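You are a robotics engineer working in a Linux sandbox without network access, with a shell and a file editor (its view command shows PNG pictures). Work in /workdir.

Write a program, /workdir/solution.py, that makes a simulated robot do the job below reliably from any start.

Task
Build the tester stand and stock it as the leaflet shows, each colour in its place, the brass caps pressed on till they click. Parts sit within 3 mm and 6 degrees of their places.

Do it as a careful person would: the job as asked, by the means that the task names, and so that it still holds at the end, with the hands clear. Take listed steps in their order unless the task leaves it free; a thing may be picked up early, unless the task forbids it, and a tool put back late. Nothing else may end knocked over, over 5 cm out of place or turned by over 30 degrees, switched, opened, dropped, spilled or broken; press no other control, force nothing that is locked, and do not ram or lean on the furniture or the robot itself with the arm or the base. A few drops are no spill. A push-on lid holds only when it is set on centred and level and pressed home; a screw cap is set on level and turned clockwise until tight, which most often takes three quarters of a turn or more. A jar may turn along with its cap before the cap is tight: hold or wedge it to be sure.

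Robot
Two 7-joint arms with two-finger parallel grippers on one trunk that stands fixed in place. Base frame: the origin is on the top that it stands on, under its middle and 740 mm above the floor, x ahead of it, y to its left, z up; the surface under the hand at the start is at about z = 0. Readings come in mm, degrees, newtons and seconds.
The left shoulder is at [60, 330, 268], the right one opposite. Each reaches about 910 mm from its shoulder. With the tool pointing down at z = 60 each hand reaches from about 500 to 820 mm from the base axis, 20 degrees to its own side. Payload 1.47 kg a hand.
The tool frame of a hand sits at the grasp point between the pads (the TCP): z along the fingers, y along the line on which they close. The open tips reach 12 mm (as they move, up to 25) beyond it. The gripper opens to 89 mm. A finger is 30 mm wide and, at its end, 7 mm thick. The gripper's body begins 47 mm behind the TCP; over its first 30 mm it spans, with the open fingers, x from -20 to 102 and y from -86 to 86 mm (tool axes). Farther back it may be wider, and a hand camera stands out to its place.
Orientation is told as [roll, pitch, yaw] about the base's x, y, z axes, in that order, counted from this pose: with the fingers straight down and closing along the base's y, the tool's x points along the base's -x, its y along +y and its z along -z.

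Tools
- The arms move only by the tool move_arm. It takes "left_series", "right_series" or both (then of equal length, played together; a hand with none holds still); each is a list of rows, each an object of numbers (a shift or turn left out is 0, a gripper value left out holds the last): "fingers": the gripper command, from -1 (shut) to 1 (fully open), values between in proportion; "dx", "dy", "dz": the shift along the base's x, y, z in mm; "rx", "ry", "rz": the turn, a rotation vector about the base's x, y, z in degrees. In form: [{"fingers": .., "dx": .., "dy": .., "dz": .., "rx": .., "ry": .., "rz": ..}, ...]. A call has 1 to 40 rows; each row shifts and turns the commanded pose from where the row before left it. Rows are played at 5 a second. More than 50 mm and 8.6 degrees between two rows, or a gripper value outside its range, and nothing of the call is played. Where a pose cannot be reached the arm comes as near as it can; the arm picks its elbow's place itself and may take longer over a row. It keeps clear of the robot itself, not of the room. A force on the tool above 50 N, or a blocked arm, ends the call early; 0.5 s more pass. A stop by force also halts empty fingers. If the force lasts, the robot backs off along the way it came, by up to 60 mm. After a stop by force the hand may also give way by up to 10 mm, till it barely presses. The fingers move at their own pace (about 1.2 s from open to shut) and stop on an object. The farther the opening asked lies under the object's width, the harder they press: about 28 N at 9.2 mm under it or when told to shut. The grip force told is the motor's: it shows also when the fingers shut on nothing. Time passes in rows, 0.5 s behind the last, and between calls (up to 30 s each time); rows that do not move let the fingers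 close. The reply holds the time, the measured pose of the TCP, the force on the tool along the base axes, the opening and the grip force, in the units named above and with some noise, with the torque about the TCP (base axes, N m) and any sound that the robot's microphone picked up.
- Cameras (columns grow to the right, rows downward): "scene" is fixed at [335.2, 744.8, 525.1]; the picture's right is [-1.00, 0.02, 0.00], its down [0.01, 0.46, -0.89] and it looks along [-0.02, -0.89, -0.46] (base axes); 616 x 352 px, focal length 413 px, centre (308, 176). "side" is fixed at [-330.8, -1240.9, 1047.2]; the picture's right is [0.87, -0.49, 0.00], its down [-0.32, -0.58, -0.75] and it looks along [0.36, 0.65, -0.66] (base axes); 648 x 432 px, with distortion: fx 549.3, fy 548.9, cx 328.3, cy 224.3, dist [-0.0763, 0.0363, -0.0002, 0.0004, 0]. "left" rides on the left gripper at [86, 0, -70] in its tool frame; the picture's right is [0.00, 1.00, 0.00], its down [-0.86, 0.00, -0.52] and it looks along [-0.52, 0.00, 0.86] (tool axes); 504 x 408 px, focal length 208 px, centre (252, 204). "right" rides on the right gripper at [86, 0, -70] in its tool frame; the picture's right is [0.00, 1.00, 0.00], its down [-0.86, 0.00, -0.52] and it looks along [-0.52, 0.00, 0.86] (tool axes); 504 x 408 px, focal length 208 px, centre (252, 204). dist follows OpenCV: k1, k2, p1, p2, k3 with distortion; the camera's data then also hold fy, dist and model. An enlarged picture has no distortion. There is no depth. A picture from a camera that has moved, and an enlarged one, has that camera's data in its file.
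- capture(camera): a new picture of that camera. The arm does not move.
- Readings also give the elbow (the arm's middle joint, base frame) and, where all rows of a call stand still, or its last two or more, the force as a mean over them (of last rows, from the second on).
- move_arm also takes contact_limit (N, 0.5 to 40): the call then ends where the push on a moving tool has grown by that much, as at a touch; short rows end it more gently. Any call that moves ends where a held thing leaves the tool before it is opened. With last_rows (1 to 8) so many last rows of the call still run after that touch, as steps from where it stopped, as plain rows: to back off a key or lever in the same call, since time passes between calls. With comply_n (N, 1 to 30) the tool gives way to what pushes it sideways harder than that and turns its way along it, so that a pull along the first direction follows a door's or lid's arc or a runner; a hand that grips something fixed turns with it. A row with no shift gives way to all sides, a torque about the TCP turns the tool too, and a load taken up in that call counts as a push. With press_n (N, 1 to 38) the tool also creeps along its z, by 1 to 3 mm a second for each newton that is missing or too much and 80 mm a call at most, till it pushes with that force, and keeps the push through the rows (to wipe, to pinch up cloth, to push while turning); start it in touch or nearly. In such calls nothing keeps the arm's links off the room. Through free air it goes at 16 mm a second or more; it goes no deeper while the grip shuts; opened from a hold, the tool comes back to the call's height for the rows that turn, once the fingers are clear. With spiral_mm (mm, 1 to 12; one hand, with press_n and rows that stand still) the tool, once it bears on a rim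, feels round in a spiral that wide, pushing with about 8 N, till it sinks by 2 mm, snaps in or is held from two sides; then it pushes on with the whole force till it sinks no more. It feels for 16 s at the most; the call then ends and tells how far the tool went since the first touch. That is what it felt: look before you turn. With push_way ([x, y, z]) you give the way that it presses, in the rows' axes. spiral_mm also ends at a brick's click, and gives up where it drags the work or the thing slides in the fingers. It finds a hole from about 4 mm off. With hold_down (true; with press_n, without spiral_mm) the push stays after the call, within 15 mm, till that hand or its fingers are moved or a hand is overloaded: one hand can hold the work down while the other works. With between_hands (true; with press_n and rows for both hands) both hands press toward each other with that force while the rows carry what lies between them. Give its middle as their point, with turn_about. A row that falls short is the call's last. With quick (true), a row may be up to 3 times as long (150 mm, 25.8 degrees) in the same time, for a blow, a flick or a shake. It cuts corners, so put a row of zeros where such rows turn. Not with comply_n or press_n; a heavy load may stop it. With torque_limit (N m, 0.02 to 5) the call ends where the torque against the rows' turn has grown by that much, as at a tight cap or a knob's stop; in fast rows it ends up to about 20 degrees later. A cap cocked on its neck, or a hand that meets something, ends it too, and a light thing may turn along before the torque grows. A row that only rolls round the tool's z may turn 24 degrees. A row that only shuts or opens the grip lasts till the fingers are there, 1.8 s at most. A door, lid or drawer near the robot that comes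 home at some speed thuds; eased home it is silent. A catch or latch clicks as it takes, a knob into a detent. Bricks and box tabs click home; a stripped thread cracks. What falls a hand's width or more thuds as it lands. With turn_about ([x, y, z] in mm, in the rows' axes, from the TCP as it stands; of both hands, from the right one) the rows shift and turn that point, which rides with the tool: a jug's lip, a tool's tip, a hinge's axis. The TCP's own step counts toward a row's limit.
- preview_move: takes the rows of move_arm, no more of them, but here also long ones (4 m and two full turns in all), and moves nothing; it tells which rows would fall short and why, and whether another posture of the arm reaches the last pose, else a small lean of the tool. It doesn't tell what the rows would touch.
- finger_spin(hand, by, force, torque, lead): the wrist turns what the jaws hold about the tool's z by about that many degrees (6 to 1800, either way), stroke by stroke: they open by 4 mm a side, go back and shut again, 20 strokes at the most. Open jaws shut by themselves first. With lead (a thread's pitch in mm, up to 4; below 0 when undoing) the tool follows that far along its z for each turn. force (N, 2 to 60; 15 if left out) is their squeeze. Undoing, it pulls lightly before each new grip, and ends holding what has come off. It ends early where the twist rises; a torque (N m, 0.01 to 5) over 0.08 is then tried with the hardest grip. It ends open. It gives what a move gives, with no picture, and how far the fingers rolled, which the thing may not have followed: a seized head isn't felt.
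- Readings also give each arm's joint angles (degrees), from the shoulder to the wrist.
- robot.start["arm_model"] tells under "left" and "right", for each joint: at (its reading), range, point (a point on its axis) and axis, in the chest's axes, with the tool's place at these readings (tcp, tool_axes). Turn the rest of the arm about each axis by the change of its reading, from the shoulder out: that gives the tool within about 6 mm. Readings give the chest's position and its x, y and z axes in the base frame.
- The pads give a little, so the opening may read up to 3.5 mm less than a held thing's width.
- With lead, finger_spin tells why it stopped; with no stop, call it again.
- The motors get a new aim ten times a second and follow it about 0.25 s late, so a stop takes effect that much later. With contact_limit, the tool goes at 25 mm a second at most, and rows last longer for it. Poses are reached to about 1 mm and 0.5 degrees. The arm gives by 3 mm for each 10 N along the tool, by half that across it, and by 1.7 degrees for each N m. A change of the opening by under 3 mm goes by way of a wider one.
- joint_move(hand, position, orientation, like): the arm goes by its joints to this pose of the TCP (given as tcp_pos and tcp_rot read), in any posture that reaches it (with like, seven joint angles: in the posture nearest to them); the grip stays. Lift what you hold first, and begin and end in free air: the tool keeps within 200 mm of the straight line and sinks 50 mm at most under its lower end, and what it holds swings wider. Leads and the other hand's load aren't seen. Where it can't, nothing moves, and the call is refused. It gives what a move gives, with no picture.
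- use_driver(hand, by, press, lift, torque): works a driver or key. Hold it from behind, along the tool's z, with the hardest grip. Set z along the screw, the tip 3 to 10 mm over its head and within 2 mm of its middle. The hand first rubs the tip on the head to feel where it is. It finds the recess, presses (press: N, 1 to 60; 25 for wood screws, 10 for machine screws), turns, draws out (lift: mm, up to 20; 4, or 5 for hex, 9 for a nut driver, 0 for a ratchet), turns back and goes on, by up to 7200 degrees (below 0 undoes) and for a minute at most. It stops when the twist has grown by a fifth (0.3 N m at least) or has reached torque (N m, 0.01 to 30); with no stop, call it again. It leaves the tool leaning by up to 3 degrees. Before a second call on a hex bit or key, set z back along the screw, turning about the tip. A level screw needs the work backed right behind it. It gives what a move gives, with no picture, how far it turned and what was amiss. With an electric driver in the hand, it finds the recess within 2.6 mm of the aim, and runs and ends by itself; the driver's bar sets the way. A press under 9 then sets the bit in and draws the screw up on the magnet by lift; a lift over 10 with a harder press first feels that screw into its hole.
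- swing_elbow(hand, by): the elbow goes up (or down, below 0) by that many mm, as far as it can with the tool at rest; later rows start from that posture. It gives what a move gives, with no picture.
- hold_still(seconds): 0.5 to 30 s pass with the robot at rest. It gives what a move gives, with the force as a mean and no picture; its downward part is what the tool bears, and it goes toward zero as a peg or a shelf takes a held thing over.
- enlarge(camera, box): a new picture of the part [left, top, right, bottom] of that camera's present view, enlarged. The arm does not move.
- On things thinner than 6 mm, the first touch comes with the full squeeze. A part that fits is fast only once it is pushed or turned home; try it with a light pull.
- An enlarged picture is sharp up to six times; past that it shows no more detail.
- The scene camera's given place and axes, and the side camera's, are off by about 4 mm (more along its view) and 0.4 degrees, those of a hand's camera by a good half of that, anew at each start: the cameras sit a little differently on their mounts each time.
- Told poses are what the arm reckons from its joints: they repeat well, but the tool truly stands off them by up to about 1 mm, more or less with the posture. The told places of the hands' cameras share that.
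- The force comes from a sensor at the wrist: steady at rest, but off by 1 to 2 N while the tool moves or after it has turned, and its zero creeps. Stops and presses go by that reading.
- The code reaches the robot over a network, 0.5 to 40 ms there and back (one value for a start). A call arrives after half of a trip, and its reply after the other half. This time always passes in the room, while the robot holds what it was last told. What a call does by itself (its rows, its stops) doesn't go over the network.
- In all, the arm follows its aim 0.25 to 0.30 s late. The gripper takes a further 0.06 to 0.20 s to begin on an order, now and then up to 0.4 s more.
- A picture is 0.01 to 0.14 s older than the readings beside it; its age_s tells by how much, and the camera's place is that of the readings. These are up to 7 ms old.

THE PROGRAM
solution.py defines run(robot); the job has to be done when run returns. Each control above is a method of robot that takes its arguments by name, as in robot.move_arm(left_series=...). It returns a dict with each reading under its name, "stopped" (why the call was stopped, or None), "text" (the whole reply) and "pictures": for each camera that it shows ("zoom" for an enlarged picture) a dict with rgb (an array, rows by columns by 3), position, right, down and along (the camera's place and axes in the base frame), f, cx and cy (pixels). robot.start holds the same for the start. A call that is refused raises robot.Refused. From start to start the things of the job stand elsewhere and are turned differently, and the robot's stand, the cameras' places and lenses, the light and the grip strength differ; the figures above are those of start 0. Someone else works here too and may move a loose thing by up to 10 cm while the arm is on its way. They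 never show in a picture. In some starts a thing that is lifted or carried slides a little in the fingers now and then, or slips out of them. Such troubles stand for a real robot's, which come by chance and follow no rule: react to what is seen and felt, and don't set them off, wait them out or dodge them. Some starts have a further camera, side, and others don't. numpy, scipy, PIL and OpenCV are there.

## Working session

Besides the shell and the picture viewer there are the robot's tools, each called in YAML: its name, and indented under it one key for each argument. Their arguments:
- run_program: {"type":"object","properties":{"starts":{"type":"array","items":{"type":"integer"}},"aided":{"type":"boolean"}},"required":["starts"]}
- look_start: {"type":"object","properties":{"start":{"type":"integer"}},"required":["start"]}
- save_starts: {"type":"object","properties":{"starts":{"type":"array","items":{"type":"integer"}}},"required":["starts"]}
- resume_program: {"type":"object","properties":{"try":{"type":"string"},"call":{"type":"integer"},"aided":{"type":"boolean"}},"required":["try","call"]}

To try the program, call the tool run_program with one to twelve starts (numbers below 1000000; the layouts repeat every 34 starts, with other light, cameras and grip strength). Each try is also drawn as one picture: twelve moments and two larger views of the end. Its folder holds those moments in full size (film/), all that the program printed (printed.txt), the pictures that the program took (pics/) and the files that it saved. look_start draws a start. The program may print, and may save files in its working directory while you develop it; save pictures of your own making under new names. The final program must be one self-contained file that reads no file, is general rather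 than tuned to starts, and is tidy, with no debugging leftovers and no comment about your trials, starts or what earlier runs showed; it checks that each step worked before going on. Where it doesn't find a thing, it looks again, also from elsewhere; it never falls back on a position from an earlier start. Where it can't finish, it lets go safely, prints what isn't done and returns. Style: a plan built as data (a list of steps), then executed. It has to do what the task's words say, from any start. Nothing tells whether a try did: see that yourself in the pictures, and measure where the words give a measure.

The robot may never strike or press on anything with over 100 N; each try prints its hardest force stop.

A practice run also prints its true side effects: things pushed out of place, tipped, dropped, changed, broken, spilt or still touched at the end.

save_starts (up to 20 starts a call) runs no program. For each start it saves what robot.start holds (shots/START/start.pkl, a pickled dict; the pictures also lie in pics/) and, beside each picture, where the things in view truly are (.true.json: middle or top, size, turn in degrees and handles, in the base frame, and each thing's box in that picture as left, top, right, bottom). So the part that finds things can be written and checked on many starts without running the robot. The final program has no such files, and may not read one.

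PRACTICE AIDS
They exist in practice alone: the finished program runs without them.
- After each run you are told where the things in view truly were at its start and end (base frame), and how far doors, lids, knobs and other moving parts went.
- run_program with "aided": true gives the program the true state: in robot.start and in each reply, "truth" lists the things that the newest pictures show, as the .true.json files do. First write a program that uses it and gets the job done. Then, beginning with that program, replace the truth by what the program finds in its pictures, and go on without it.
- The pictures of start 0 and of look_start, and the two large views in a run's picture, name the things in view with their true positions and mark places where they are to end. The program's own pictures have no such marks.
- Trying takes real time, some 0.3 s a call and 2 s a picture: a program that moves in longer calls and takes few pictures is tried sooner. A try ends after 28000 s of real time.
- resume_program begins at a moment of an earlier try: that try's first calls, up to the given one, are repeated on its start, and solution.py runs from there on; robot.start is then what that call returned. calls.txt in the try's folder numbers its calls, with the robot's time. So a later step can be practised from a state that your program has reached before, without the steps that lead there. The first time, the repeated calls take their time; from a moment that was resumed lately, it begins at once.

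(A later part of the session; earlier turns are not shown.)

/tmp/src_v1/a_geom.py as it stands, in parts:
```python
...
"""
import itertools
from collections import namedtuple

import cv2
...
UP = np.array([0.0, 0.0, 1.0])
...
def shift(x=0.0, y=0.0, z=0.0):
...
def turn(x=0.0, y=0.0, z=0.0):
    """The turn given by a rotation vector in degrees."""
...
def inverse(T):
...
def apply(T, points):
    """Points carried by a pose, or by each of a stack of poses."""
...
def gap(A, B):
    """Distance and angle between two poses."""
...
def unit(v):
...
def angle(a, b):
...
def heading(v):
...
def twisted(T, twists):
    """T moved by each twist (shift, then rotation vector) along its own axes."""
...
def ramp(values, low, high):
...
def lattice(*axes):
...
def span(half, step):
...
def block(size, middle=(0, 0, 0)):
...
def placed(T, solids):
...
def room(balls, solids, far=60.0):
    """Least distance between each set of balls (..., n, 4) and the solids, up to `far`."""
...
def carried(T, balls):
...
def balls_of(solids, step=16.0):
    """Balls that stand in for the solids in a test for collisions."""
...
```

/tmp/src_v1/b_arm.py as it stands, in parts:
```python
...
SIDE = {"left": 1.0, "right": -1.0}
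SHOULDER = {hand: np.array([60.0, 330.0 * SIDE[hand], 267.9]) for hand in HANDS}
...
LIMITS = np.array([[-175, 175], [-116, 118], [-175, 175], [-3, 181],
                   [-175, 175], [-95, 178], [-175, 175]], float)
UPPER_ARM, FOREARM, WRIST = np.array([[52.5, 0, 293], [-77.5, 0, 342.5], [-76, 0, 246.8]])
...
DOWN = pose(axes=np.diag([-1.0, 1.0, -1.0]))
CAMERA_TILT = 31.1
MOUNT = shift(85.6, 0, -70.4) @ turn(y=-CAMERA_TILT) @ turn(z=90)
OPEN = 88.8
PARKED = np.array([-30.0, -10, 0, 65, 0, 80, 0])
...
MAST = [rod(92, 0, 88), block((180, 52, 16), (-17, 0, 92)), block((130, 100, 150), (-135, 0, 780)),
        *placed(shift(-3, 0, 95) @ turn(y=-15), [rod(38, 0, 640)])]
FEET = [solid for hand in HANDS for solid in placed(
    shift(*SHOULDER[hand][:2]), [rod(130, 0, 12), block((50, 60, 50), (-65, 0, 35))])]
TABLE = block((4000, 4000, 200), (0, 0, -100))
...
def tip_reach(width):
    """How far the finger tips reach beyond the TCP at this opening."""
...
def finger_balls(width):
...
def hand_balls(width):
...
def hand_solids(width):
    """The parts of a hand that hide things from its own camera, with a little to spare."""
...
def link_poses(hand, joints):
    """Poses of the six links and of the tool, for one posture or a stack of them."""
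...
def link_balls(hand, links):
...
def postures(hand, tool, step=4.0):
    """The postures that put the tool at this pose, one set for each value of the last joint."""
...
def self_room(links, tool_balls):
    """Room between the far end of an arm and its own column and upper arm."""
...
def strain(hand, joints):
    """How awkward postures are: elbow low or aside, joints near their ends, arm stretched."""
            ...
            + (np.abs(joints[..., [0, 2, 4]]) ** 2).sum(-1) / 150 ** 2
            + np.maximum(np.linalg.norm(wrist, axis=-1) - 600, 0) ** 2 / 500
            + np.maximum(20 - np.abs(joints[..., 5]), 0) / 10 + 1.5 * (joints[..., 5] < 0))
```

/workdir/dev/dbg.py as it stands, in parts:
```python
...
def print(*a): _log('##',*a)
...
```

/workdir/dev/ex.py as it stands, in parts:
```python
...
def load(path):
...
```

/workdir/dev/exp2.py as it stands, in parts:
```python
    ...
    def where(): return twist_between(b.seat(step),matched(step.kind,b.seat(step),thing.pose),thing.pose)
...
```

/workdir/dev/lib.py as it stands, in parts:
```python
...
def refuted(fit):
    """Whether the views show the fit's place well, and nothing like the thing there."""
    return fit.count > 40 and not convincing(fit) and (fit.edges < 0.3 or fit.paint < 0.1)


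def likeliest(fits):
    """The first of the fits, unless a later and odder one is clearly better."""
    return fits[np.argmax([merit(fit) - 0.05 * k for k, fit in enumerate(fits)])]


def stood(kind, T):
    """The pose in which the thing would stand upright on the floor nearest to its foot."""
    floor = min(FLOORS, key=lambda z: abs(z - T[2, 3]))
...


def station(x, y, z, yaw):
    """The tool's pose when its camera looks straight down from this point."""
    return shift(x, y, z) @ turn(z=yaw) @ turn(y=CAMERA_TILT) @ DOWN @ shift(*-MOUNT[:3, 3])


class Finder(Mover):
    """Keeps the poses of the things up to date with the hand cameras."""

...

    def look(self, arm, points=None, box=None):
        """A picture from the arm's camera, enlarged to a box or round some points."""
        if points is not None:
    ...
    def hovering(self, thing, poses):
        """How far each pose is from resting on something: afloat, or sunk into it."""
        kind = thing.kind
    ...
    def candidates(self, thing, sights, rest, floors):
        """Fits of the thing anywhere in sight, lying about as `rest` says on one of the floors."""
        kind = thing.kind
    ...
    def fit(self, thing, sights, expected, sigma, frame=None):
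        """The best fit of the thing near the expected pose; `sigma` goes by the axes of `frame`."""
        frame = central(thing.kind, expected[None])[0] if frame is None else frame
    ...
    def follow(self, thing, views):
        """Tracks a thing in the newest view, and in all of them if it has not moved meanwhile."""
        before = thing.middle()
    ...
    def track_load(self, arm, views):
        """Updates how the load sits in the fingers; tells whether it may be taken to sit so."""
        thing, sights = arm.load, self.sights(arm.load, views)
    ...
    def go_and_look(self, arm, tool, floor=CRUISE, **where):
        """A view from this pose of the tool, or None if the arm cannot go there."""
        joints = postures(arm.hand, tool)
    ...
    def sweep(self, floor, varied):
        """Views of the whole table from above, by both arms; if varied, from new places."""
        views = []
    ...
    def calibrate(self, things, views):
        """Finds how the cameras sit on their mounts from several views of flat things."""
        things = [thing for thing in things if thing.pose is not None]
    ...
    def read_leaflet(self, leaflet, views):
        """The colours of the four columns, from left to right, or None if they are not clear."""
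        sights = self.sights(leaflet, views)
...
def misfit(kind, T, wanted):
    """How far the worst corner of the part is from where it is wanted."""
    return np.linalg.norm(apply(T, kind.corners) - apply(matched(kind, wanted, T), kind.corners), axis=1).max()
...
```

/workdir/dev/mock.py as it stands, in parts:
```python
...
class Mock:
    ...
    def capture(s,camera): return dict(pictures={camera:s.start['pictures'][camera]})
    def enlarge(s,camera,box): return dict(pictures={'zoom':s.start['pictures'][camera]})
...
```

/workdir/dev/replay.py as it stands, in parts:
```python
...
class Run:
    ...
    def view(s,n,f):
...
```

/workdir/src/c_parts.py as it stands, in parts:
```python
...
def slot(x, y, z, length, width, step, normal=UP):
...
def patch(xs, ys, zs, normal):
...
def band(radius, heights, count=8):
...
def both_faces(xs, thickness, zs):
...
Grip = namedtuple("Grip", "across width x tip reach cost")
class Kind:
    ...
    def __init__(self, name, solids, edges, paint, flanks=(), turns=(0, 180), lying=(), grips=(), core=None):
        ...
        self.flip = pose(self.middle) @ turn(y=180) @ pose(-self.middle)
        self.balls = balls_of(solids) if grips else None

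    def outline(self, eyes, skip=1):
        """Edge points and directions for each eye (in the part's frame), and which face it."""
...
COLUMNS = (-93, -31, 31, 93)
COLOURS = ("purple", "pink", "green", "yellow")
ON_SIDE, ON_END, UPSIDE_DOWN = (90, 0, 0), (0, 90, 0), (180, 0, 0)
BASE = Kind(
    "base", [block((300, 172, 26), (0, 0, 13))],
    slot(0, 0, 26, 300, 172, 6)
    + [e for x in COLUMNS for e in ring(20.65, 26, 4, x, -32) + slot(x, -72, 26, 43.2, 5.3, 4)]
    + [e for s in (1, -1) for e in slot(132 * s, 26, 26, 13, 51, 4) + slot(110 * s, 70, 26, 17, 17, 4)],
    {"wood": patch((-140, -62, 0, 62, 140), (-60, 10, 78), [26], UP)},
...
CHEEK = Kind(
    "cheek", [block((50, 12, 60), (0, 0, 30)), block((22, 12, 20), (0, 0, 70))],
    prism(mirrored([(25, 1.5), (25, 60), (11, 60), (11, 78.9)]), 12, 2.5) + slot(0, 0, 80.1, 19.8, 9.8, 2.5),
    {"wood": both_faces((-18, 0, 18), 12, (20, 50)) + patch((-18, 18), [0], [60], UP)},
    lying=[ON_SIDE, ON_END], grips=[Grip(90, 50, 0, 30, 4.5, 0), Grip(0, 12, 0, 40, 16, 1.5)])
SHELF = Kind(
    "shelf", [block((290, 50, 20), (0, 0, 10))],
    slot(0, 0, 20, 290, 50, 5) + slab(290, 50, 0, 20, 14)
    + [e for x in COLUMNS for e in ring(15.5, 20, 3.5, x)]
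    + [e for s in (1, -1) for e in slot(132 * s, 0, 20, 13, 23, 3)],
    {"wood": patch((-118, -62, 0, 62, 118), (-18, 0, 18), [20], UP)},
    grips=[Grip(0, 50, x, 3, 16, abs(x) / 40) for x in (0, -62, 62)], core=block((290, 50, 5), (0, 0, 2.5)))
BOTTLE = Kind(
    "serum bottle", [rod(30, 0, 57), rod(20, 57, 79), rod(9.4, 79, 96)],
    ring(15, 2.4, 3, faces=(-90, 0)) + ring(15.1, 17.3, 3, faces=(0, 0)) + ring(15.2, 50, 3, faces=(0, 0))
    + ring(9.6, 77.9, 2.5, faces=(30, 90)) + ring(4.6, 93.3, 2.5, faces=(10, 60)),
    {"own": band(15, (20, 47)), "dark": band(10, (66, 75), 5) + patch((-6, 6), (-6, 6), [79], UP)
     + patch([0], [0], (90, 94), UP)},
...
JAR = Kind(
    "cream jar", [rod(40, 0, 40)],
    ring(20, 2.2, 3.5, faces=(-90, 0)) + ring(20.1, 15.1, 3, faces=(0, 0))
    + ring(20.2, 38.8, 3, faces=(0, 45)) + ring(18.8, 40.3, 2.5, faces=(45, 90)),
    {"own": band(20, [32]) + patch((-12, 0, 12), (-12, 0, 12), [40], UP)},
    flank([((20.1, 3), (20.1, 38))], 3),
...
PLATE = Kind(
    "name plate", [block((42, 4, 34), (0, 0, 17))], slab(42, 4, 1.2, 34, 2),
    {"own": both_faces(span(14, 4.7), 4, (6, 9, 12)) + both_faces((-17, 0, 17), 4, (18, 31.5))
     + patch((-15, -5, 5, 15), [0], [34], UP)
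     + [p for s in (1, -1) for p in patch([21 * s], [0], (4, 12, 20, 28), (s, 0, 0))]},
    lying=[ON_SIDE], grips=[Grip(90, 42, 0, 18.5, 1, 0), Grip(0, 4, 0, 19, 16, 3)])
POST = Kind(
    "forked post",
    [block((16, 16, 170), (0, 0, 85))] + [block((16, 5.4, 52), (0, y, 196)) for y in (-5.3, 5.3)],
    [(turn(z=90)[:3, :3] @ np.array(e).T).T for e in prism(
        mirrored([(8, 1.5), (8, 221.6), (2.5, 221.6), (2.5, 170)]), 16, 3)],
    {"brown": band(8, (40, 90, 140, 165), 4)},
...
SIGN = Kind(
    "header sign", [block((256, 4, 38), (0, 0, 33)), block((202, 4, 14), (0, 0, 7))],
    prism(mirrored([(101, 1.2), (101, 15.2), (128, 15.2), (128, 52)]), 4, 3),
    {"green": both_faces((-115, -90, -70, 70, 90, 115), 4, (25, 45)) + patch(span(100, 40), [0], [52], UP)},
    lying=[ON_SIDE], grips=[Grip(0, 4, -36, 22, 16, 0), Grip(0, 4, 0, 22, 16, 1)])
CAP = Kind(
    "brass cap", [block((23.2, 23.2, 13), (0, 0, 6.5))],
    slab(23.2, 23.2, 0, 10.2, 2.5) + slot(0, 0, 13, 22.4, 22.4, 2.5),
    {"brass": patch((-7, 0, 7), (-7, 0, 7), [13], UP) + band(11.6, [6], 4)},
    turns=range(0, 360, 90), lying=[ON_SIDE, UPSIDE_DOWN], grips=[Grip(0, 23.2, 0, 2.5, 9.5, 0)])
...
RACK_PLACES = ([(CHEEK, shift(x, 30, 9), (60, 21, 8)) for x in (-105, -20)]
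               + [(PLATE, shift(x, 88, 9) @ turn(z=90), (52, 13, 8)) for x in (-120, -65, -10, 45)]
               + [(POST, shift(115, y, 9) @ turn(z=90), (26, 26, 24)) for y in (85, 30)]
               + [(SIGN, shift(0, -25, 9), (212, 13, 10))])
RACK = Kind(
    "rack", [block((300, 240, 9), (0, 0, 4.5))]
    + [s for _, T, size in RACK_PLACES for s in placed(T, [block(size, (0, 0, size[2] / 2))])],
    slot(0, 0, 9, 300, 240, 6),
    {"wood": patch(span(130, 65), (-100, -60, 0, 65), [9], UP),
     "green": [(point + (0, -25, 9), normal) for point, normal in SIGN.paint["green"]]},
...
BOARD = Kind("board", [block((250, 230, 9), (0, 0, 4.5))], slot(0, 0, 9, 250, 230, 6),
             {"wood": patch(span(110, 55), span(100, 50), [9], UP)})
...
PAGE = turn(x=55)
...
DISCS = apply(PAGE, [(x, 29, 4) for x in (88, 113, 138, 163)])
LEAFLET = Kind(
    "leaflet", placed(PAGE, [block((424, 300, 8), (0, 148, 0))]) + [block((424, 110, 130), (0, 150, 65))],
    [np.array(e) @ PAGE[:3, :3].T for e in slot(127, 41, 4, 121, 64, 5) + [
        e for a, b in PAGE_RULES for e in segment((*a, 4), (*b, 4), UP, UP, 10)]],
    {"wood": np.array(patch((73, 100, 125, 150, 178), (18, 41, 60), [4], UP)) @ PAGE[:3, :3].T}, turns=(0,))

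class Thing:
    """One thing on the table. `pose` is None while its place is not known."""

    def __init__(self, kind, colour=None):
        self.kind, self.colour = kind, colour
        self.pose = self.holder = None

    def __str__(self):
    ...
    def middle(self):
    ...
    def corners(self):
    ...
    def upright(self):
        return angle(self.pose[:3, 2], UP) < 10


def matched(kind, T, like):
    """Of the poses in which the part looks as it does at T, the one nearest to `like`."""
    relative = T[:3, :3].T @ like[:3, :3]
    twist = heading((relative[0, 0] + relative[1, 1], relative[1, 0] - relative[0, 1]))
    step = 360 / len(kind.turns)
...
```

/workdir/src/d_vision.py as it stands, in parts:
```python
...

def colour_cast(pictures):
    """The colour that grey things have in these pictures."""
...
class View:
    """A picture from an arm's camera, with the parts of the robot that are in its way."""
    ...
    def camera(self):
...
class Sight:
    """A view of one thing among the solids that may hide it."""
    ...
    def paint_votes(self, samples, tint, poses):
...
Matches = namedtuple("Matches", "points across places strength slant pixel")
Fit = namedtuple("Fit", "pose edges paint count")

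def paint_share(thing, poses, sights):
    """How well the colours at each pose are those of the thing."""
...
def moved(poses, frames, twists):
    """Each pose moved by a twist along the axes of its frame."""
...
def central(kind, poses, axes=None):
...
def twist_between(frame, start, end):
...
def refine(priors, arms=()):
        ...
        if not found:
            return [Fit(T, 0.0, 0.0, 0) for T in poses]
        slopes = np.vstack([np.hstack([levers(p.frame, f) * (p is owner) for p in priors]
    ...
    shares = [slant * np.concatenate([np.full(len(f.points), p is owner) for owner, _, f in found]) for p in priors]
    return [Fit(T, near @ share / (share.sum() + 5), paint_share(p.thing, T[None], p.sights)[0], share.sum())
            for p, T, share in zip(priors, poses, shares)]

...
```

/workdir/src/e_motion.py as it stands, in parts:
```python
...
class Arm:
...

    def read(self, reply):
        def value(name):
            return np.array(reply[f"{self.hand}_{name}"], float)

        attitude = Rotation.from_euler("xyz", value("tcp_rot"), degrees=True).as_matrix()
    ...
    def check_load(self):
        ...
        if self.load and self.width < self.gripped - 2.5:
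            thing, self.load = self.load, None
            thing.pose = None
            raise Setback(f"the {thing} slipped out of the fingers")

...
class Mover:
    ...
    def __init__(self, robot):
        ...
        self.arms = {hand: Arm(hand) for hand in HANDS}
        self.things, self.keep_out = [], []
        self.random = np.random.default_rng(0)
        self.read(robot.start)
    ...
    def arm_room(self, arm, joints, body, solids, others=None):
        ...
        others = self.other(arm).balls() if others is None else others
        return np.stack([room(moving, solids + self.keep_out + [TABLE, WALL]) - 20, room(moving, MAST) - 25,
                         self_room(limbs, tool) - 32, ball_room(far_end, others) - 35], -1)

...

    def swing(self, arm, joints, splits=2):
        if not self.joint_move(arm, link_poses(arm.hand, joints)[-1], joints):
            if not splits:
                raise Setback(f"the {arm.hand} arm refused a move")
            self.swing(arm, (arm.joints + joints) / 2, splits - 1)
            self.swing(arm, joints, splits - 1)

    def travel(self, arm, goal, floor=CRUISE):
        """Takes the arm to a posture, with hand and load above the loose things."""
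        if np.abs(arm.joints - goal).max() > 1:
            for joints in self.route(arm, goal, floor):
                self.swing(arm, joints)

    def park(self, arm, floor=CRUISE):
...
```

```bash
cd /workdir && cp -r src dev/src_020 && grep -h "search \(base\|rack\|board\|leaflet\)" runs/01[56]*/log.txt runs/020*/log.txt | cut -c1-90 | awk '{print $4,$5}' | sort | tr -d "(',' " | awk '{printf "%s ", $0}' | fold -w 200 | head; python3 - <<'E'
import re
def sub(path, old, new, count=1):
    s=open(path).read(); assert old in s, (path, old); open(path,'w').write(s.replace(old,new,count))

# ---- arm
sub('src/b_arm.py', '[-175, 175], [-95, 178], [-175, 175]], float)', '[-175, 175], [8, 178], [-175, 175]], float)')
sub('src/b_arm.py', '''            + np.maximum(np.linalg.norm(wrist, axis=-1) - 600, 0) ** 2 / 500
            + np.maximum(20 - np.abs(joints[..., 5]), 0) / 10 + 1.5 * (joints[..., 5] < 0))''',
'''            + np.maximum(np.linalg.norm(wrist, axis=-1) - 600, 0) ** 2 / 500)''')

# ---- parts
sub('src/c_parts.py', '''    + [e for s in (1, -1) for e in slot(132 * s, 0, 20, 13, 23, 3)],
    {"wood": patch((-118, -62, 0, 62, 118), (-18, 0, 18), [20], UP)},
    grips=''', '''    + [e for s in (1, -1) for z, normal in ((20, UP), (0, -UP)) for e in slot(132 * s, 0, z, 13, 23, 3, normal)],
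    {"wood": [p for z, normal in ((20, UP), (0, -UP)) for p in patch((-118, -62, 0, 62, 118), (-18, 0, 18), [z], normal)]
     + both_faces((-100, 0, 100), 50, [10])},
    lying=[ON_END, ON_SIDE, UPSIDE_DOWN], grips=''')
sub('src/c_parts.py', '''{"own": band(20, [32]) + patch''', '''{"own": band(20, (26, 35), 10) + patch''')
sub('src/c_parts.py', '''        self.balls = balls_of(solids) if grips else None
''', '''        self.balls = balls_of(solids) if grips else None
        self.least_edges = 0.27 if grips else 0.42
''')
sub('src/c_parts.py', '''class Thing:
    """One thing on the table. `pose` is None while its place is not known."""

    def __init__(self, kind, colour=None):
        self.kind, self.colour = kind, colour
        self.pose = self.holder = None
''', '''class Socket:
    """A hole that holds a part of one kind; `seat` is that part's pose on the holder."""

    def __init__(self, kind, holder, seat):
        self.kind, self.holder, self.seat = kind, holder, seat

    def pose(self):
        return None if self.holder.pose is None else self.holder.pose @ self.seat


class Thing:
    """One thing on the table. `pose` is None while its place is not known."""

    def __init__(self, kind, colour=None):
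        self.kind, self.colour = kind, colour
        self.pose = self.socket = self.lost_at = None
        self.doubtful = False
''')
sub('src/c_parts.py', '''        return angle(self.pose[:3, 2], UP) < 10

''', '''        return angle(self.pose[:3, 2], UP) < 10

    def lose(self):
        self.lost_at, self.doubtful = self.middle(), True
        self.pose = self.socket = None

''')

# ---- vision
sub('src/d_vision.py', 'Fit = namedtuple("Fit", "pose edges paint count")', 'Fit = namedtuple("Fit", "kind pose edges paint count")')
sub('src/d_vision.py', 'return [Fit(T, 0.0, 0.0, 0) for T in poses]', 'return [Fit(p.thing.kind, T, 0.0, 0.0, 0) for p, T in zip(priors, poses)]')
sub('src/d_vision.py', '''    return [Fit(T, near @ share / (share.sum() + 5), paint_share(p.thing, T[None], p.sights)[0], share.sum())
            for p, T, share in zip(priors, poses, shares)]''', '''    return [Fit(p.thing.kind, T, near @ share / (share.sum() + 5), paint_share(p.thing, T[None], p.sights)[0],
                share.sum()) for p, T, share in zip(priors, poses, shares)]''')

# ---- motion
sub('src/e_motion.py', '''            thing, self.load = self.load, None
            thing.pose = None
''', '''            thing, self.load = self.load, None
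            thing.lose()
''')
sub('src/e_motion.py', '''        self.things, self.keep_out = [], []
''', '''        self.things, self.keep_out, self.clicks = [], [], 0
''')
sub('src/e_motion.py', '''    def read(self, reply):
        for arm in self.arms.values():
            arm.read(reply)''', '''    def read(self, reply):
        self.clicks += bool(re.search(r"heard:.*(click|snap)", reply.get("text", "")))
        for arm in self.arms.values():
            arm.read(reply)''')
sub('src/a_geom.py', 'import itertools\n', 'import itertools\nimport re\n')
sub('src/e_motion.py', '''room(moving, MAST) - 25,
                         self_room(limbs, tool) - 32,''', '''room(moving, MAST) - 15,
                         self_room(limbs, tool) - 22,''')
sub('src/e_motion.py', '''    def swing(self, arm, joints, splits=2):
        if not self.joint_move(arm, link_poses(arm.hand, joints)[-1], joints):
            if not splits:
                raise Setback(f"the {arm.hand} arm refused a move")
            self.swing(arm, (arm.joints + joints) / 2, splits - 1)
            self.swing(arm, joints, splits - 1)
''', '''    def swing(self, arm, joints, splits=2):
        """Goes to a posture. A move that the robot refuses is split up, and at last made in rows."""
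        tool = link_poses(arm.hand, joints)[-1]
        if self.joint_move(arm, tool, joints):
            return
        if splits:
            self.swing(arm, (arm.joints + joints) / 2, splits - 1)
            self.swing(arm, joints, splits - 1)
        elif not self.glide(arm, tool, contact_limit=10) or max(gap(arm.tool, tool)) > 8:
            raise Setback(f"the {arm.hand} arm does not get through")
''')
sub('src/e_motion.py', '''        if np.abs(arm.joints - goal).max() > 1:
            for joints in self.route(arm, goal, floor):
                self.swing(arm, joints)
''', '''        for _ in range(3 if np.abs(arm.joints - goal).max() > 1 else 0):
            for joints in self.route(arm, goal, floor):
                self.swing(arm, joints)
                if np.abs(arm.joints - joints).max() > 25:
                    break
            else:
                return
        if max(gap(arm.tool, link_poses(arm.hand, goal)[-1])) > 8:
            raise Setback(f"the {arm.hand} arm does not get through")
''')
E
cat > src/f_finding.py <<'E'
# ---------------------------------------------------------------- finding

# How far a pose is expected to be off (shift, then turn), for each way that a thing is kept.
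FLAT = np.array([6, 6, 1, 0.2, 0.2, 4.0])
LOOSE = np.array([6, 6, 3, 4, 4, 6.0])
STANDING = np.array([6, 6, 0.5, 0.15, 0.15, 6])
STILL = np.array([0.7, 0.7, 0.5, 0.2, 0.2, 2])
PROUD = np.array([1, 1, 7, 0.5, 0.5, 2])
GRIPPED = np.array([0.5, 0.7, 0.5, 0.3, 0.25, 0.6])
SLID = np.array([3, 0.7, 6, 0.3, 0.6, 0.6])
SLIPPED = np.array([4, 0.7, 5, 0.7, 6, 1.5])
FLOORS = (0, 0, 9, 9, 26)
STAND_LEVELS = (10, 18, 26, 26, 38, 50, 70, 90)


def merit(fit):
    """How good a fit is. A part's plain underside fits too easily, and counts for less."""
    return fit.edges * ramp(fit.paint, -0.1, 0.3) + 0.4 * fit.paint - 0.08 * (fit.pose[2, 2] < -0.6)


def convincing(fit):
    return fit is not None and fit.edges > fit.kind.least_edges and fit.paint > 0.15 and merit(fit) > 0.45


def plausible(fit):
    """Whether a fit will do for a thing that is expected there; glare may bleach its colour."""
    return convincing(fit) or fit.edges > 0.55 and fit.paint > 0.04


def refuted(fit):
    """Whether the views show the fit's place well, and nothing like the thing there."""
    return fit.count > 40 and not plausible(fit) and (fit.edges < fit.kind.least_edges + 0.03 or fit.paint < 0.1)


def likeliest(fits, margin=0.04):
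    """The first of the fits, unless a later and odder one is clearly better."""
    return fits[np.argmax([merit(fit) - k * margin - bool(k) * 3 / (fit.count + 5) for k, fit in enumerate(fits)])]


def stood(kind, T):
    """The pose in which the thing would stand upright on the floor nearest to its foot."""
    floor = min(FLOORS, key=lambda z: abs(z - T[2, 3])) if kind.grips else 0
    return pose([*apply(T, kind.middle)[:2], floor]) @ turn(z=heading(T[:3, 0])) @ pose(-kind.middle * [1, 1, 0])


def misfit(kind, T, wanted):
    """How far the worst corner of the part is from where it is wanted."""
    return np.linalg.norm(apply(T, kind.corners) - apply(matched(kind, wanted, T), kind.corners), axis=1).max()


def station(x, y, z, yaw):
    """The tool's pose when its camera looks straight down from this point."""
    return shift(x, y, z) @ turn(z=yaw) @ turn(y=CAMERA_TILT) @ DOWN @ shift(*-MOUNT[:3, 3])


class Finder(Mover):
    """Keeps the poses of the things up to date with the hand cameras."""

    def __init__(self, robot):
        super().__init__(robot)
        self.sockets = []
        for arm in self.arms.values():
            arm.wide = robot.capture(camera=arm.hand)["pictures"][arm.hand]

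    def look(self, arm, points=None, box=None):
        """A picture from the arm's camera, enlarged to a box or round some points."""
        if points is not None:
            box = self.box_round(arm, points)
        reply = self.robot.enlarge(camera=arm.hand, box=box) if box else self.robot.capture(camera=arm.hand)
        balls = np.vstack([arm.limbs(), self.other(arm).balls()])
        blinds = placed(arm.tool, hand_solids(arm.width)) + MAST + [block([1.8 * r] * 3, at) for *at, r in balls]
        return View(reply["pictures"]["zoom" if box else arm.hand], arm, blinds)

    def box_round(self, arm, points):
        wide = View(arm.wide, arm, [])
        pixels = np.clip(wide.pixels(apply(inverse(wide.camera()), points)), 0, wide.size)
        low, high = pixels.min(0) - 12, pixels.max(0) + 12
        size = wide.size * np.clip(((high - low) / wide.size).max(), 0.2, 1)
        corner = np.clip((low + high - size) / 2, 0, wide.size - size)
        return np.r_[corner, corner + size].round().astype(int).tolist()

    def sights(self, thing, views):
        solids = self.solids(thing)
        return [Sight(view, solids + ([] if thing is view.arm.load else view.load)) for view in views]

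    def hovering(self, thing, poses):
        """How far each pose is from resting on something: afloat, or sunk into it."""
        kind = thing.kind
        probes = carried(poses, np.vstack([np.c_[kind.corners, np.zeros(len(kind.corners))],
                                           np.r_[kind.middle, 0.9 * kind.solids[0].half.min()]]))
        cores = [solid for other in self.resting(thing) for solid in placed(other.pose, other.kind.core)]
        return np.maximum(room(probes, self.solids(thing) + [TABLE], 12.0), -room(probes, cores + [TABLE], 0.0))

    def candidates(self, thing, sights, rest, floors):
        """Fits of the thing anywhere in sight, lying about as `rest` says on one of the floors."""
        kind = thing.kind
        large = kind.radius > 100
        poses = guesses(thing, sights, rest, floors, 12000 if large else 6000, self.random)
        poses = poses[self.hovering(thing, poses) < (9.5 if large else 4)] if len(poses) else poses
        sigma = np.array([50, 50, 2, 30, 30, 30.0]) if kind.grips else FLAT * [8, 8, 1, 1, 1, 8]
        for T in narrow(thing, poses, sights, 7 if large else 4, sigma, None, self.random)[:3] if len(poses) else ():
            fit, = refine([Prior(thing, T, sights, T, central(kind, T[None])[0], sigma)])
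            yield fit._replace(edges=fit.edges - 0.02 * max(self.hovering(thing, fit.pose[None])[0] - 3, 0))

    def free_sockets(self, thing):
        taken = [other.socket for other in self.things if other is not thing]
        return [socket for socket in self.sockets
                if socket.kind is thing.kind and socket not in taken and socket.holder.pose is not None]

    def socket_near(self, thing, T, distance, degrees):
        """The socket in which the thing would have about this pose, or None."""
        for socket in self.free_sockets(thing):
            seat = matched(thing.kind, socket.pose(), T)
            apart = np.linalg.norm(apply(T, thing.kind.middle) - apply(seat, thing.kind.middle))
            if apart < distance and gap(T, seat)[1] < degrees:
                return socket
        return None

    def search(self, thing, views):
        """The best fit of the thing in a socket, or else anywhere in the views."""
        kind, sights = thing.kind, self.sights(thing, views)
        fits = [self.fit(thing, sights, socket.pose(), LOOSE / 3) for socket in self.free_sockets(thing)]
        rests = [rest for other in kind.rests[1:] or kind.rests for rest in (kind.rests[0], other)]
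        lays = [(rest, FLOORS if kind.grips else FLOORS[:1]) for rest in (rests * 3)[:6]]
        lays += [(rest, STAND_LEVELS) for rest in rests if kind.grips]
        for rest, floors in lays:
            if any(fit.edges > 0.45 and merit(fit) > 0.75
                   and min(angle(fit.pose[2, :3], r[2, :3]) for r in kind.rests) < 8 for fit in fits):
                break
            fits += self.candidates(thing, sights, rest, floors)
        return max(fits, key=merit, default=None)

    def fit(self, thing, sights, expected, sigma, frame=None):
        """The best fit of the thing near the expected pose; `sigma` goes by the axes of `frame`."""
        frame = central(thing.kind, expected[None])[0] if frame is None else frame
        starts = [expected]
        if sigma[:3].max() > 1.5:
            cloud = moved(expected, frame, self.random.normal(size=(600, 6)) * sigma * 0.8)
            starts += [*narrow(thing, cloud, sights, 2.0, sigma, frame[:3, :3], self.random, 8)[:2]]
        fits = [refine([Prior(thing, T, sights, expected, frame, sigma)])[0] for T in starts]
        return max(fits, key=lambda f: merit(f) - 0.004 * np.sum((twist_between(frame, expected, f.pose) / sigma) ** 2))

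    def still_fit(self, thing, sights):
        """The fit of a thing that has not moved, or that sits in the socket at its place."""
        socket = thing.socket or self.socket_near(thing, thing.pose, 14, 15)
        if not socket:
            return self.fit(thing, sights, thing.pose, STILL)
        seat = matched(thing.kind, socket.pose(), thing.pose)
        fit = self.fit(thing, sights, seat, STILL)
        return fit if fit.edges > 0.5 and misfit(thing.kind, fit.pose, seat) < 2.5 else fit._replace(pose=seat)

    def near_fit(self, thing, views):
        """The best fit of a thing near its last pose; the plainest account of it comes first."""
        kind, sights = thing.kind, self.sights(thing, views)
        if not kind.grips:
            return self.fit(thing, sights, stood(kind, thing.pose), FLAT)
        still = self.still_fit(thing, sights)
        if thing.socket and not refuted(still):
            return still
        loose = self.fit(thing, sights, thing.pose, LOOSE)
        if not thing.upright():
            return likeliest([still, loose], 0)
        standing = self.fit(thing, sights, stood(kind, loose.pose), STANDING)
        seated = self.socket_near(thing, still.pose, 3, 6)
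        return likeliest([still, standing, loose] if seated else [standing, still, loose])

    def settle(self, thing, T):
        """Notes a thing's pose, or that it is lost if T is None; what it holds goes along."""
        if T is None:
            thing.lose()
        else:
            thing.pose, thing.socket, thing.lost_at = T, self.socket_near(thing, T, 3, 6), None
        for rider in self.things:
            if rider.socket and rider.socket.holder is thing:
                rider.pose = rider.socket.pose()

    def track(self, thing, views):
        """Updates the pose of a thing that should be in the views; tells whether it is there."""
        fit = self.near_fit(thing, views)
        if plausible(fit):
            self.settle(thing, fit.pose)
        return plausible(fit) or bool(thing.socket) and not refuted(fit)

    def follow(self, thing, views):
        """Tracks a thing in the newest view, and in all of them if it has not moved meanwhile."""
        before = thing.middle()
        if not self.track(thing, views[-1:]):
            return False
        return len(views) == 1 or np.linalg.norm(thing.middle() - before) > 6 or self.track(thing, views)

    def track_load(self, arm, views):
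        """Updates how the load sits in the fingers; tells whether it may be taken to sit so."""
        thing, sights = arm.load, self.sights(arm.load, views)
        pads = arm.tool @ shift(z=12)
        fit = likeliest([self.fit(thing, sights, thing.pose, sigma, pads) for sigma in (GRIPPED, SLID, SLIPPED)], 0.03)
        if not plausible(fit) or fit.edges < 0.5:
            fit = likeliest([fit, self.fit(thing, sights, thing.pose, SLIPPED * [2, 1, 2, 1, 3, 1], pads)])
        if plausible(fit):
            thing.pose, arm.hold = fit.pose, inverse(arm.tool) @ fit.pose
        return not refuted(fit)

    def go_and_look(self, arm, tool, floor=CRUISE, **where):
        """A view from this pose of the tool, or None if the arm cannot go there."""
        joints = postures(arm.hand, tool)
        joints = joints[self.leeway(arm, joints, floor).min(1) > 0] if len(joints) else joints
        if not len(joints):
            return None
        try:
            self.travel(arm, joints[np.argmin(strain(arm.hand, joints) + np.abs(joints - arm.joints).max(1) / 200)], floor)
        except Setback:
            return None
        return self.look(arm, **where)

    def sweep(self, floor, varied):
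        """Views of the whole table from above, by both arms; if varied, from new places."""
        views = []
        for arm in self.arms.values():
            self.park(self.other(arm), floor)
            width, height = arm.wide["rgb"].shape[1::-1]
            box = [width // 6, 0, width - width // 6, height * 2 // 3]
            for y, yaw in ((520, 90), (270, 90), (400, -90), (130, -90)):
                x, y, z, yaw = [330, y, 470, yaw] + varied * self.random.uniform(-1, 1, 4) * [110, 110, 30, 60]
                side = SIDE[arm.hand]
                views.append(self.go_and_look(arm, station(x, y * side, z, yaw * side), floor, box=box))
        return [view for view in views if view]

    def circle(self, arm, middle, zoom=None):
        """Close views of a place from all round, enlarged to show `zoom` mm about it."""
        self.park(self.other(arm))
        views = []
        points = zoom and middle + zoom * lattice((-1, 1), (-1, 1), (0, 0.5))
        for yaw in (-135, -45, 45, 135):
            tools = [pose(middle) @ turn(z=yaw) @ shift(back, 0, height) @ DOWN
                     for back in (-40, 40) for height in (170, 230, 290)]
            views += itertools.islice(filter(None, (self.go_and_look(arm, T, points=points) for T in tools)), 1)
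        return views

    def look_round(self, middle, zoom=None):
        """Close views of a place, by the arm that gets round it more easily or else by both."""
        views = []
        for arm in sorted(self.arms.values(), key=lambda arm: abs(np.linalg.norm(middle - SHOULDER[arm.hand]) - 450)):
            if len(views) < 3:
                views += self.circle(arm, middle, zoom)
        return views

    def calibrate(self, things, views):
        """Finds how the cameras sit on their mounts from several views of flat things."""
        things = [thing for thing in things if thing.pose is not None]
        for _ in range(2 if things else 0):
            level = [stood(thing.kind, thing.pose) for thing in things]
            priors = [Prior(t, T, self.sights(t, views), T, T, FLAT * [1, 1, 0.3, 0.3, 0.3, 1]) for t, T in zip(things, level)]
            for thing, fit in zip(things, refine(priors, list(self.arms.values()))):
                self.settle(thing, fit.pose)

    def read_leaflet(self, leaflet, views):
        """The colours of the four columns, from left to right, or None if they are not clear."""
        sights = self.sights(leaflet, views)
        votes = np.zeros((len(DISCS), len(COLOURS)))
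        for k, disc in enumerate(DISCS):
            spots = [(disc + PAGE[:3, :3] @ (x, y, 0), PAGE[:3, 2]) for x, y in lattice(span(4, 2), span(4, 2))]
            for j, colour in enumerate(COLOURS):
                total, count = sum(s.paint_votes(np.array(spots), colour, leaflet.pose[None]) for s in sights)
                votes[k, j] = total[0] / (count[0] + 1)
        orders = sorted(itertools.permutations(range(len(COLOURS))), key=lambda o: -votes[range(len(o)), o].sum())
        lead = np.diff([votes[range(len(o)), o].sum() for o in orders[1::-1]])[0]
        return [COLOURS[j] for j in orders[0]] if lead > 0.3 else None


E
cat > src/g_grasping.py <<'E'
# ---------------------------------------------------------------- choosing a grasp

TILTS = (0, 15, -15, 30, -30, 45, -45, 60, -60, 75, -75, 90, -90)
PAD = 15.5
RELEASE_GAP = 7.0
WORST_COST = 16.0

# The jaws come with `opening` and shut to `width`. `hold` is the part's pose in the tool frame,
# `part` its pose on the table.
Grasp = namedtuple("Grasp", "cost width opening hold")
Reach = namedtuple("Reach", "cost part joints")
Choice = namedtuple("Choice", "cost thing arm grasp pick place")


def grasps(grips, frame=np.eye(4), spare=16.0):
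    """The ways to take each grip, given in `frame`; the hand may lean about its closing line."""
    out = []
    for grip, tilt in itertools.product(grips, TILTS):
        sine, cosine = np.sin(np.radians(tilt)), np.cos(np.radians(tilt))
        ahead = (grip.reach - PAD * cosine) * np.clip(tilt / 45, -1, 1)
        tool = (frame @ turn(z=grip.across) @ shift(grip.x - ahead, 0, grip.tip + PAD * abs(sine))
                @ turn(y=tilt) @ DOWN @ shift(z=-tip_reach(grip.width)))
        out.append(Grasp(grip.cost + (tilt / 40) ** 2 + abs(tilt) / 100, grip.width,
                         min(grip.width + spare, OPEN), inverse(tool)))
    return out


def alike(kind, T):
    """All poses in which the part looks as it does at T."""
    if kind.round and abs(T[2, 2]) < 0.999:
        level = unit(np.cross(UP, T[:3, 2]))
        T = pose(T[:3, 3], np.c_[np.cross(level, T[:3, 2]), level, T[:3, 2]])
    return [T @ turn(z=twist) for twist in kind.turns]


def laid(kind, rest):
    """The pose in which the part lies as `rest` says, with its middle over the origin."""
    return pose([*-apply(rest, kind.middle)[:2], -lowest(kind, rest)]) @ rest


def rest_of(kind, T):
    """The nearest attitude in which the part lies on one of its six sides."""
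    sides = [turn(*way) for way in ((0, 0, 0), (180, 0, 0), (90, 0, 0), (-90, 0, 0), (0, 90, 0), (0, -90, 0))]
    return max(sides, key=lambda rest: rest[2, :3] @ alike(kind, T)[0][2, :3])


def handholds(thing):
    """Grasps across the middle of a part as it lies; they serve to put it elsewhere."""
    lying = laid(thing.kind, rest_of(thing.kind, thing.pose))
    size = np.ptp(apply(lying, thing.kind.corners), axis=0)
    grips = [Grip(across, size[1 - k], 0, max(size[2] / 2 - 12, 1.5), min(size[k] / 2 - 1.5, 14), 1 + size[1 - k] / 80)
             for k, across in ((0, 0), (1, 90), (0, 180), (1, 270)) if size[1 - k] < OPEN - 8]
    return grasps(grips, inverse(lying), 10.0)


class Planner(Finder):
    """Finds a hand, a grasp and postures that take a thing from where it is to a goal."""

    # The more whim, the less likely it is that a choice that has failed is made again.
    whim = 0.0

    def approaches(self, thing, grasp, poses, opening):
        """Those poses of the thing at which the open hand can come straight down on it."""
        poses = np.array(poses).reshape(-1, 4, 4)
        poses = poses[(poses @ inverse(grasp.hold))[:, 2, 2] < -0.2]
        if not len(poses):
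            return []
        tools = np.array([shift(z=lift) @ poses @ inverse(grasp.hold) for lift in (0, 8, 25, 50, 80, 120)])
        balls, solids = hand_balls(opening), self.solids(thing) + MAST + FEET
        clear = room(carried(tools, balls), solids + [TABLE], 15.0)
        shut = room(carried(tools[0], finger_balls(grasp.width)), solids + [TABLE], 5.0)
        own = room(carried(np.linalg.inv(poses) @ tools, balls), thing.kind.solids, 5.0)
        free = np.vstack([clear, shut + 1, own]).min(0) > 1.2
        cost = (1.5 * ramp(clear[1:].min(0), 8, 1) + ramp(tools[0, :, 2, 2], -0.75, -0.25)
                + self.whim * self.random.random(len(poses)))
        return sorted(zip(cost[free], poses[free]), key=lambda option: option[0])

    def reach(self, arm, thing, grasp, approaches, bound):
        """The approach that suits the arm best, if it costs less than the bound."""
        body = np.vstack([hand_balls(grasp.opening), carried(grasp.hold, thing.kind.balls)])
        parked = link_poses(self.other(arm).hand, PARKED)
        others = np.vstack([*link_balls(self.other(arm).hand, parked), carried(parked[-1], hand_balls(OPEN))])
        solids, best = self.solids(thing), None
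        options = []
        for cost, part in approaches:
            joints = postures(arm.hand, part @ inverse(grasp.hold), 5.0)
            if len(joints):
                costs = cost + strain(arm.hand, joints)
                order = np.argsort(costs)[:24]
                options.append((costs[order], part, joints[order]))
        for costs, part, joints in sorted(options, key=lambda option: option[0][0]):
            if costs[0] > bound:
                break
            spare = self.arm_room(arm, joints, body, solids, others).min(1)
            costs = np.where(spare > 0, costs + ramp(spare, 30, 0), np.inf)
            cost, low = costs.min(), joints[np.argmin(costs)]
            if cost < bound:
                high = self.nearest_posture(arm, shift(z=110) @ part @ inverse(grasp.hold), low)
                if (high is not None and np.abs(high - low).max() < 45
                        and self.arm_room(arm, high, body, solids, others).min() > 0):
                    best, bound = Reach(cost, part, low), cost
        return best

    def choose(self, thing, starts, goals, options, bound=WORST_COST):
        """The best of the optional grasps to take the thing from a start to a goal, or None."""
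        best = None
        starts, goals = ([T for given in poses for T in alike(thing.kind, given)] for poses in (starts, goals))
        for grasp in sorted(options, key=lambda grasp: grasp.cost):
            if grasp.cost + 1.2 > bound:
                break
            picks = self.approaches(thing, grasp, starts, grasp.opening)
            places = picks and self.approaches(thing, grasp, goals, grasp.width + RELEASE_GAP)
            for arm in self.arms.values() if places else ():
                cost = grasp.cost + 0.4 * (np.abs(self.other(arm).joints - PARKED).max() > 12)
                pick = self.reach(arm, thing, grasp, picks, bound - cost - 0.3)
                place = pick and self.reach(arm, thing, grasp, places, bound - cost - pick.cost)
                if place:
                    bound = cost + pick.cost + place.cost
                    best = Choice(bound, thing, arm, grasp, pick, place)
        return best

    def usable(self, thing):
        """The grasps of any sort with which some arm can take the thing from where it is."""
        starts = alike(thing.kind, thing.pose)
        return [grasp for grasp in grasps(thing.kind.grips) + handholds(thing)
                for picks in [self.approaches(thing, grasp, starts, grasp.opening)]
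                if any(self.reach(arm, thing, grasp, picks, WORST_COST - grasp.cost) for arm in self.arms.values())]

    def clear_spots(self, thing, count=6):
        """Clear places on the table or on a board, amid the other things; the handiest come first."""
        others = self.resting(thing)
        sides = [other.middle()[1] for other in others]
        points = lattice(np.arange(160, 580, 20), np.arange(min(sides), max(sides), 20), [0])
        probes = np.c_[points, np.zeros(len(points))]
        low = room(probes[:, None], self.solids(thing) + MAST + FEET, 100.0)
        for board in (other for other in others if other.kind is BOARD):
            inside = (BOARD.corners.max(0) - np.abs(apply(inverse(board.pose), points)))[:, :2].min(1)
            beside = room(probes[:, None] + [0, 0, 9, 0], self.solids(thing, board), 100.0)
            low, points[inside > 0, 2] = np.where(inside > 0, np.minimum(inside, beside), low), 9
        high = room(probes[:, None] + [0, 0, 110, 0], self.solids(thing) + MAST + FEET, 130.0)
        stretch = np.min([np.abs(np.linalg.norm((points - at)[:, :2], axis=1) - 400) for at in SHOULDER.values()], 0)
        cost = (3 * ramp(low, 80, 20) + 2 * ramp(high, 130, 60) + stretch / 100
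                + np.linalg.norm(points - thing.middle(), axis=1) / 400)
        spots = []
        for k in np.argsort(cost):
            if low[k] > 25 and len(spots) < count and all(np.linalg.norm(points[k] - spot) > 110 for spot in spots):
                spots.append(points[k])
        return spots

    def poses_at(self, thing, spot, rest):
        """The poses in which the thing lies at a spot as `rest` says, clear of all else."""
        kind = thing.kind
        yaws = [0] if kind.round and abs(rest[2, 2]) > 0.5 else range(0, 360, 45)
        poses = np.array([pose(spot) @ turn(z=yaw) @ laid(kind, rest) for yaw in yaws])
        floor = [other for other in self.resting() if other.kind is BOARD and spot[2] > 0]
        return list(poses[room(carried(poses, kind.balls), self.solids(thing, *floor) + MAST + FEET) > 12])

    def detour(self, thing, seat):
        """A move to a clear spot, from where the thing gets to its seat in one or two more."""
        options = self.usable(thing)
        for spot in self.clear_spots(thing) if options else ():
            goals = [seat]
            for rest in thing.kind.rests:
                onward = self.choose(thing, self.poses_at(thing, spot, rest), goals, grasps(thing.kind.grips), 10)
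                if onward:
                    goals.append(onward.pick.part)
                    choice = self.choose(thing, [thing.pose], goals[-1:], options)
                    if choice:
                        return choice
        for spot in self.clear_spots(thing) if options else ():
            if np.linalg.norm(spot - thing.middle()) > 80:
                rest = rest_of(thing.kind, thing.pose)
                choice = self.choose(thing, [thing.pose], self.poses_at(thing, spot, rest), options)
                if choice:
                    return choice
        return None

    def clearing(self, thing, seat, movable):
        """A move that takes another part out of the way of the thing, or off its seat."""
        balls = carried(np.array([thing.pose, seat]), thing.kind.balls)
        near = {other: room(balls, other.solids(), 100.0).min() for other in movable if other is not thing}
        for other in sorted((other for other in near if near[other] < 100), key=near.get)[:4]:
            known, other.pose = other.pose, None
            helps = self.usable(thing) and self.choose(thing, [seat], [seat], grasps(thing.kind.grips))
            other.pose = known
            options = helps and self.usable(other)
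            for spot in self.clear_spots(other) if options else ():
                if room(balls, [block((1, 1, 1), spot)], 200.0).min() > 140:
                    goals = [T for rest in (np.eye(4), rest_of(other.kind, known)) for T in self.poses_at(other, spot, rest)]
                    choice = self.choose(other, [known], goals, options)
                    if choice:
                        return choice
        return None


E
cat > src/h_building.py <<'E'
# ---------------------------------------------------------------- the plan


class Step:
    """One part goes `depth` deep into its seat on the base.

    It rests on the parts of the steps in `bearers`, and locks those in `covers` as well.
    """

    def __init__(self, kind, colour, seat, depth, bearers=(), covers=(), click=False):
        self.kind, self.colour, self.seat, self.depth = kind, colour, seat, depth
        self.bearers, self.covers, self.click = bearers, covers, click
        self.socket = self.thing = None
        self.clicked, self.tries, self.setbacks = False, 0, 0

    def __str__(self):
        return f"{Thing(self.kind, self.colour)} at {self.seat[0, 3]:+.0f} mm"


def leaflet_steps(colours):
    """The leaflet's steps in their order, for these colours of the columns."""
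    columns = list(zip(colours, COLUMNS))
    cheeks = [Step(CHEEK, None, shift(x, 26, 10) @ turn(z=90), 16) for x in (-132, 132)]
    shelf = Step(SHELF, None, shift(0, 26, 70), 20, cheeks)
    bottles = [Step(BOTTLE, colour, shift(x, 26, 75), 15, [shelf]) for colour, x in columns]
    jars = [Step(JAR, colour, shift(x, -32, 10), 16) for colour, x in columns]
    plates = [Step(PLATE, colour, shift(x, -72, 10), 16) for colour, x in columns]
    posts = [Step(POST, None, shift(x, 70, 10), 16) for x in (-110, 110)]
    sign = Step(SIGN, None, shift(0, 70, 166), 66, posts)
    caps = [Step(CAP, None, shift(z=212) @ post.seat, 10, [post], [sign], click=True) for post in posts]
    return [*cheeks, shelf, *bottles, *jars, *plates, *posts, sign, *caps]


# ---------------------------------------------------------------- keeping track of the table


class Surveyor(Planner):
    """Knows the things of the job and where their seats are."""

    def __init__(self, robot):
        super().__init__(robot)
        self.base, self.leaflet, self.rack, self.board = (Thing(kind) for kind in (BASE, LEAFLET, RACK, BOARD))
        layout = leaflet_steps(COLOURS)
        self.seats = [Socket(step.kind, self.base, step.seat) for step in layout]
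        self.sockets = [Socket(kind, self.rack, T) for kind, T, _ in RACK_PLACES] + self.seats
        self.parts = sorted((Thing(step.kind, step.colour) for step in layout),
                            key=lambda part: all(part.kind is not kind for kind, *_ in RACK_PLACES))
        self.things = [self.base, self.leaflet, self.rack, self.board, *self.parts]
        self.locked = []

    def missing(self):
        return [thing for thing in self.things if thing.pose is None]

    def find(self, things, views):
        """Searches the views for those of the things that have no pose."""
        for thing in things:
            if thing.pose is None and thing not in self.locked:
                fit = self.search(thing, views)
                if convincing(fit):
                    self.settle(thing, fit.pose)
                    self.track(thing, views)

    def refresh(self, views):
        """Searches the views for what is lost, and for what is not at its place any more."""
        if views:
            self.find(self.things, views)
            gone = []
            for thing in self.resting(*self.locked):
                if (thing.pose is not None and refuted(self.still_fit(thing, self.sights(thing, views)))
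                        and not self.track(thing, views)):
                    self.settle(thing, None)
                    gone.append(thing)
            self.find(gone, views)

    def examine(self, thing):
        """Looks at a part closely from all round, to be sure how it lies."""
        views = self.look_round(thing.middle(), max(90, thing.kind.radius + 30))
        if views:
            fits = [self.near_fit(thing, views), self.search(thing, views)]
            fit = likeliest([fit for fit in fits if fit], 0)
            flipped = self.fit(thing, self.sights(thing, views), fit.pose @ thing.kind.flip, LOOSE / 3)
            fit = max(fit, flipped, key=merit)
            self.settle(thing, fit.pose if plausible(fit) else None)
            self.refresh(views)
        thing.doubtful = thing.pose is None

    def survey(self):
        """Finds everything on the table, and gives the steps that the leaflet shows."""
        flat, views, colours = [self.base, self.rack, self.board], [], None
        self.keep_out = [UNSEEN] + fences(-520, 520)
        for again in range(3):
            views += self.sweep(UNSEEN_TOP + 30, bool(again))
            for arm in self.arms.values():
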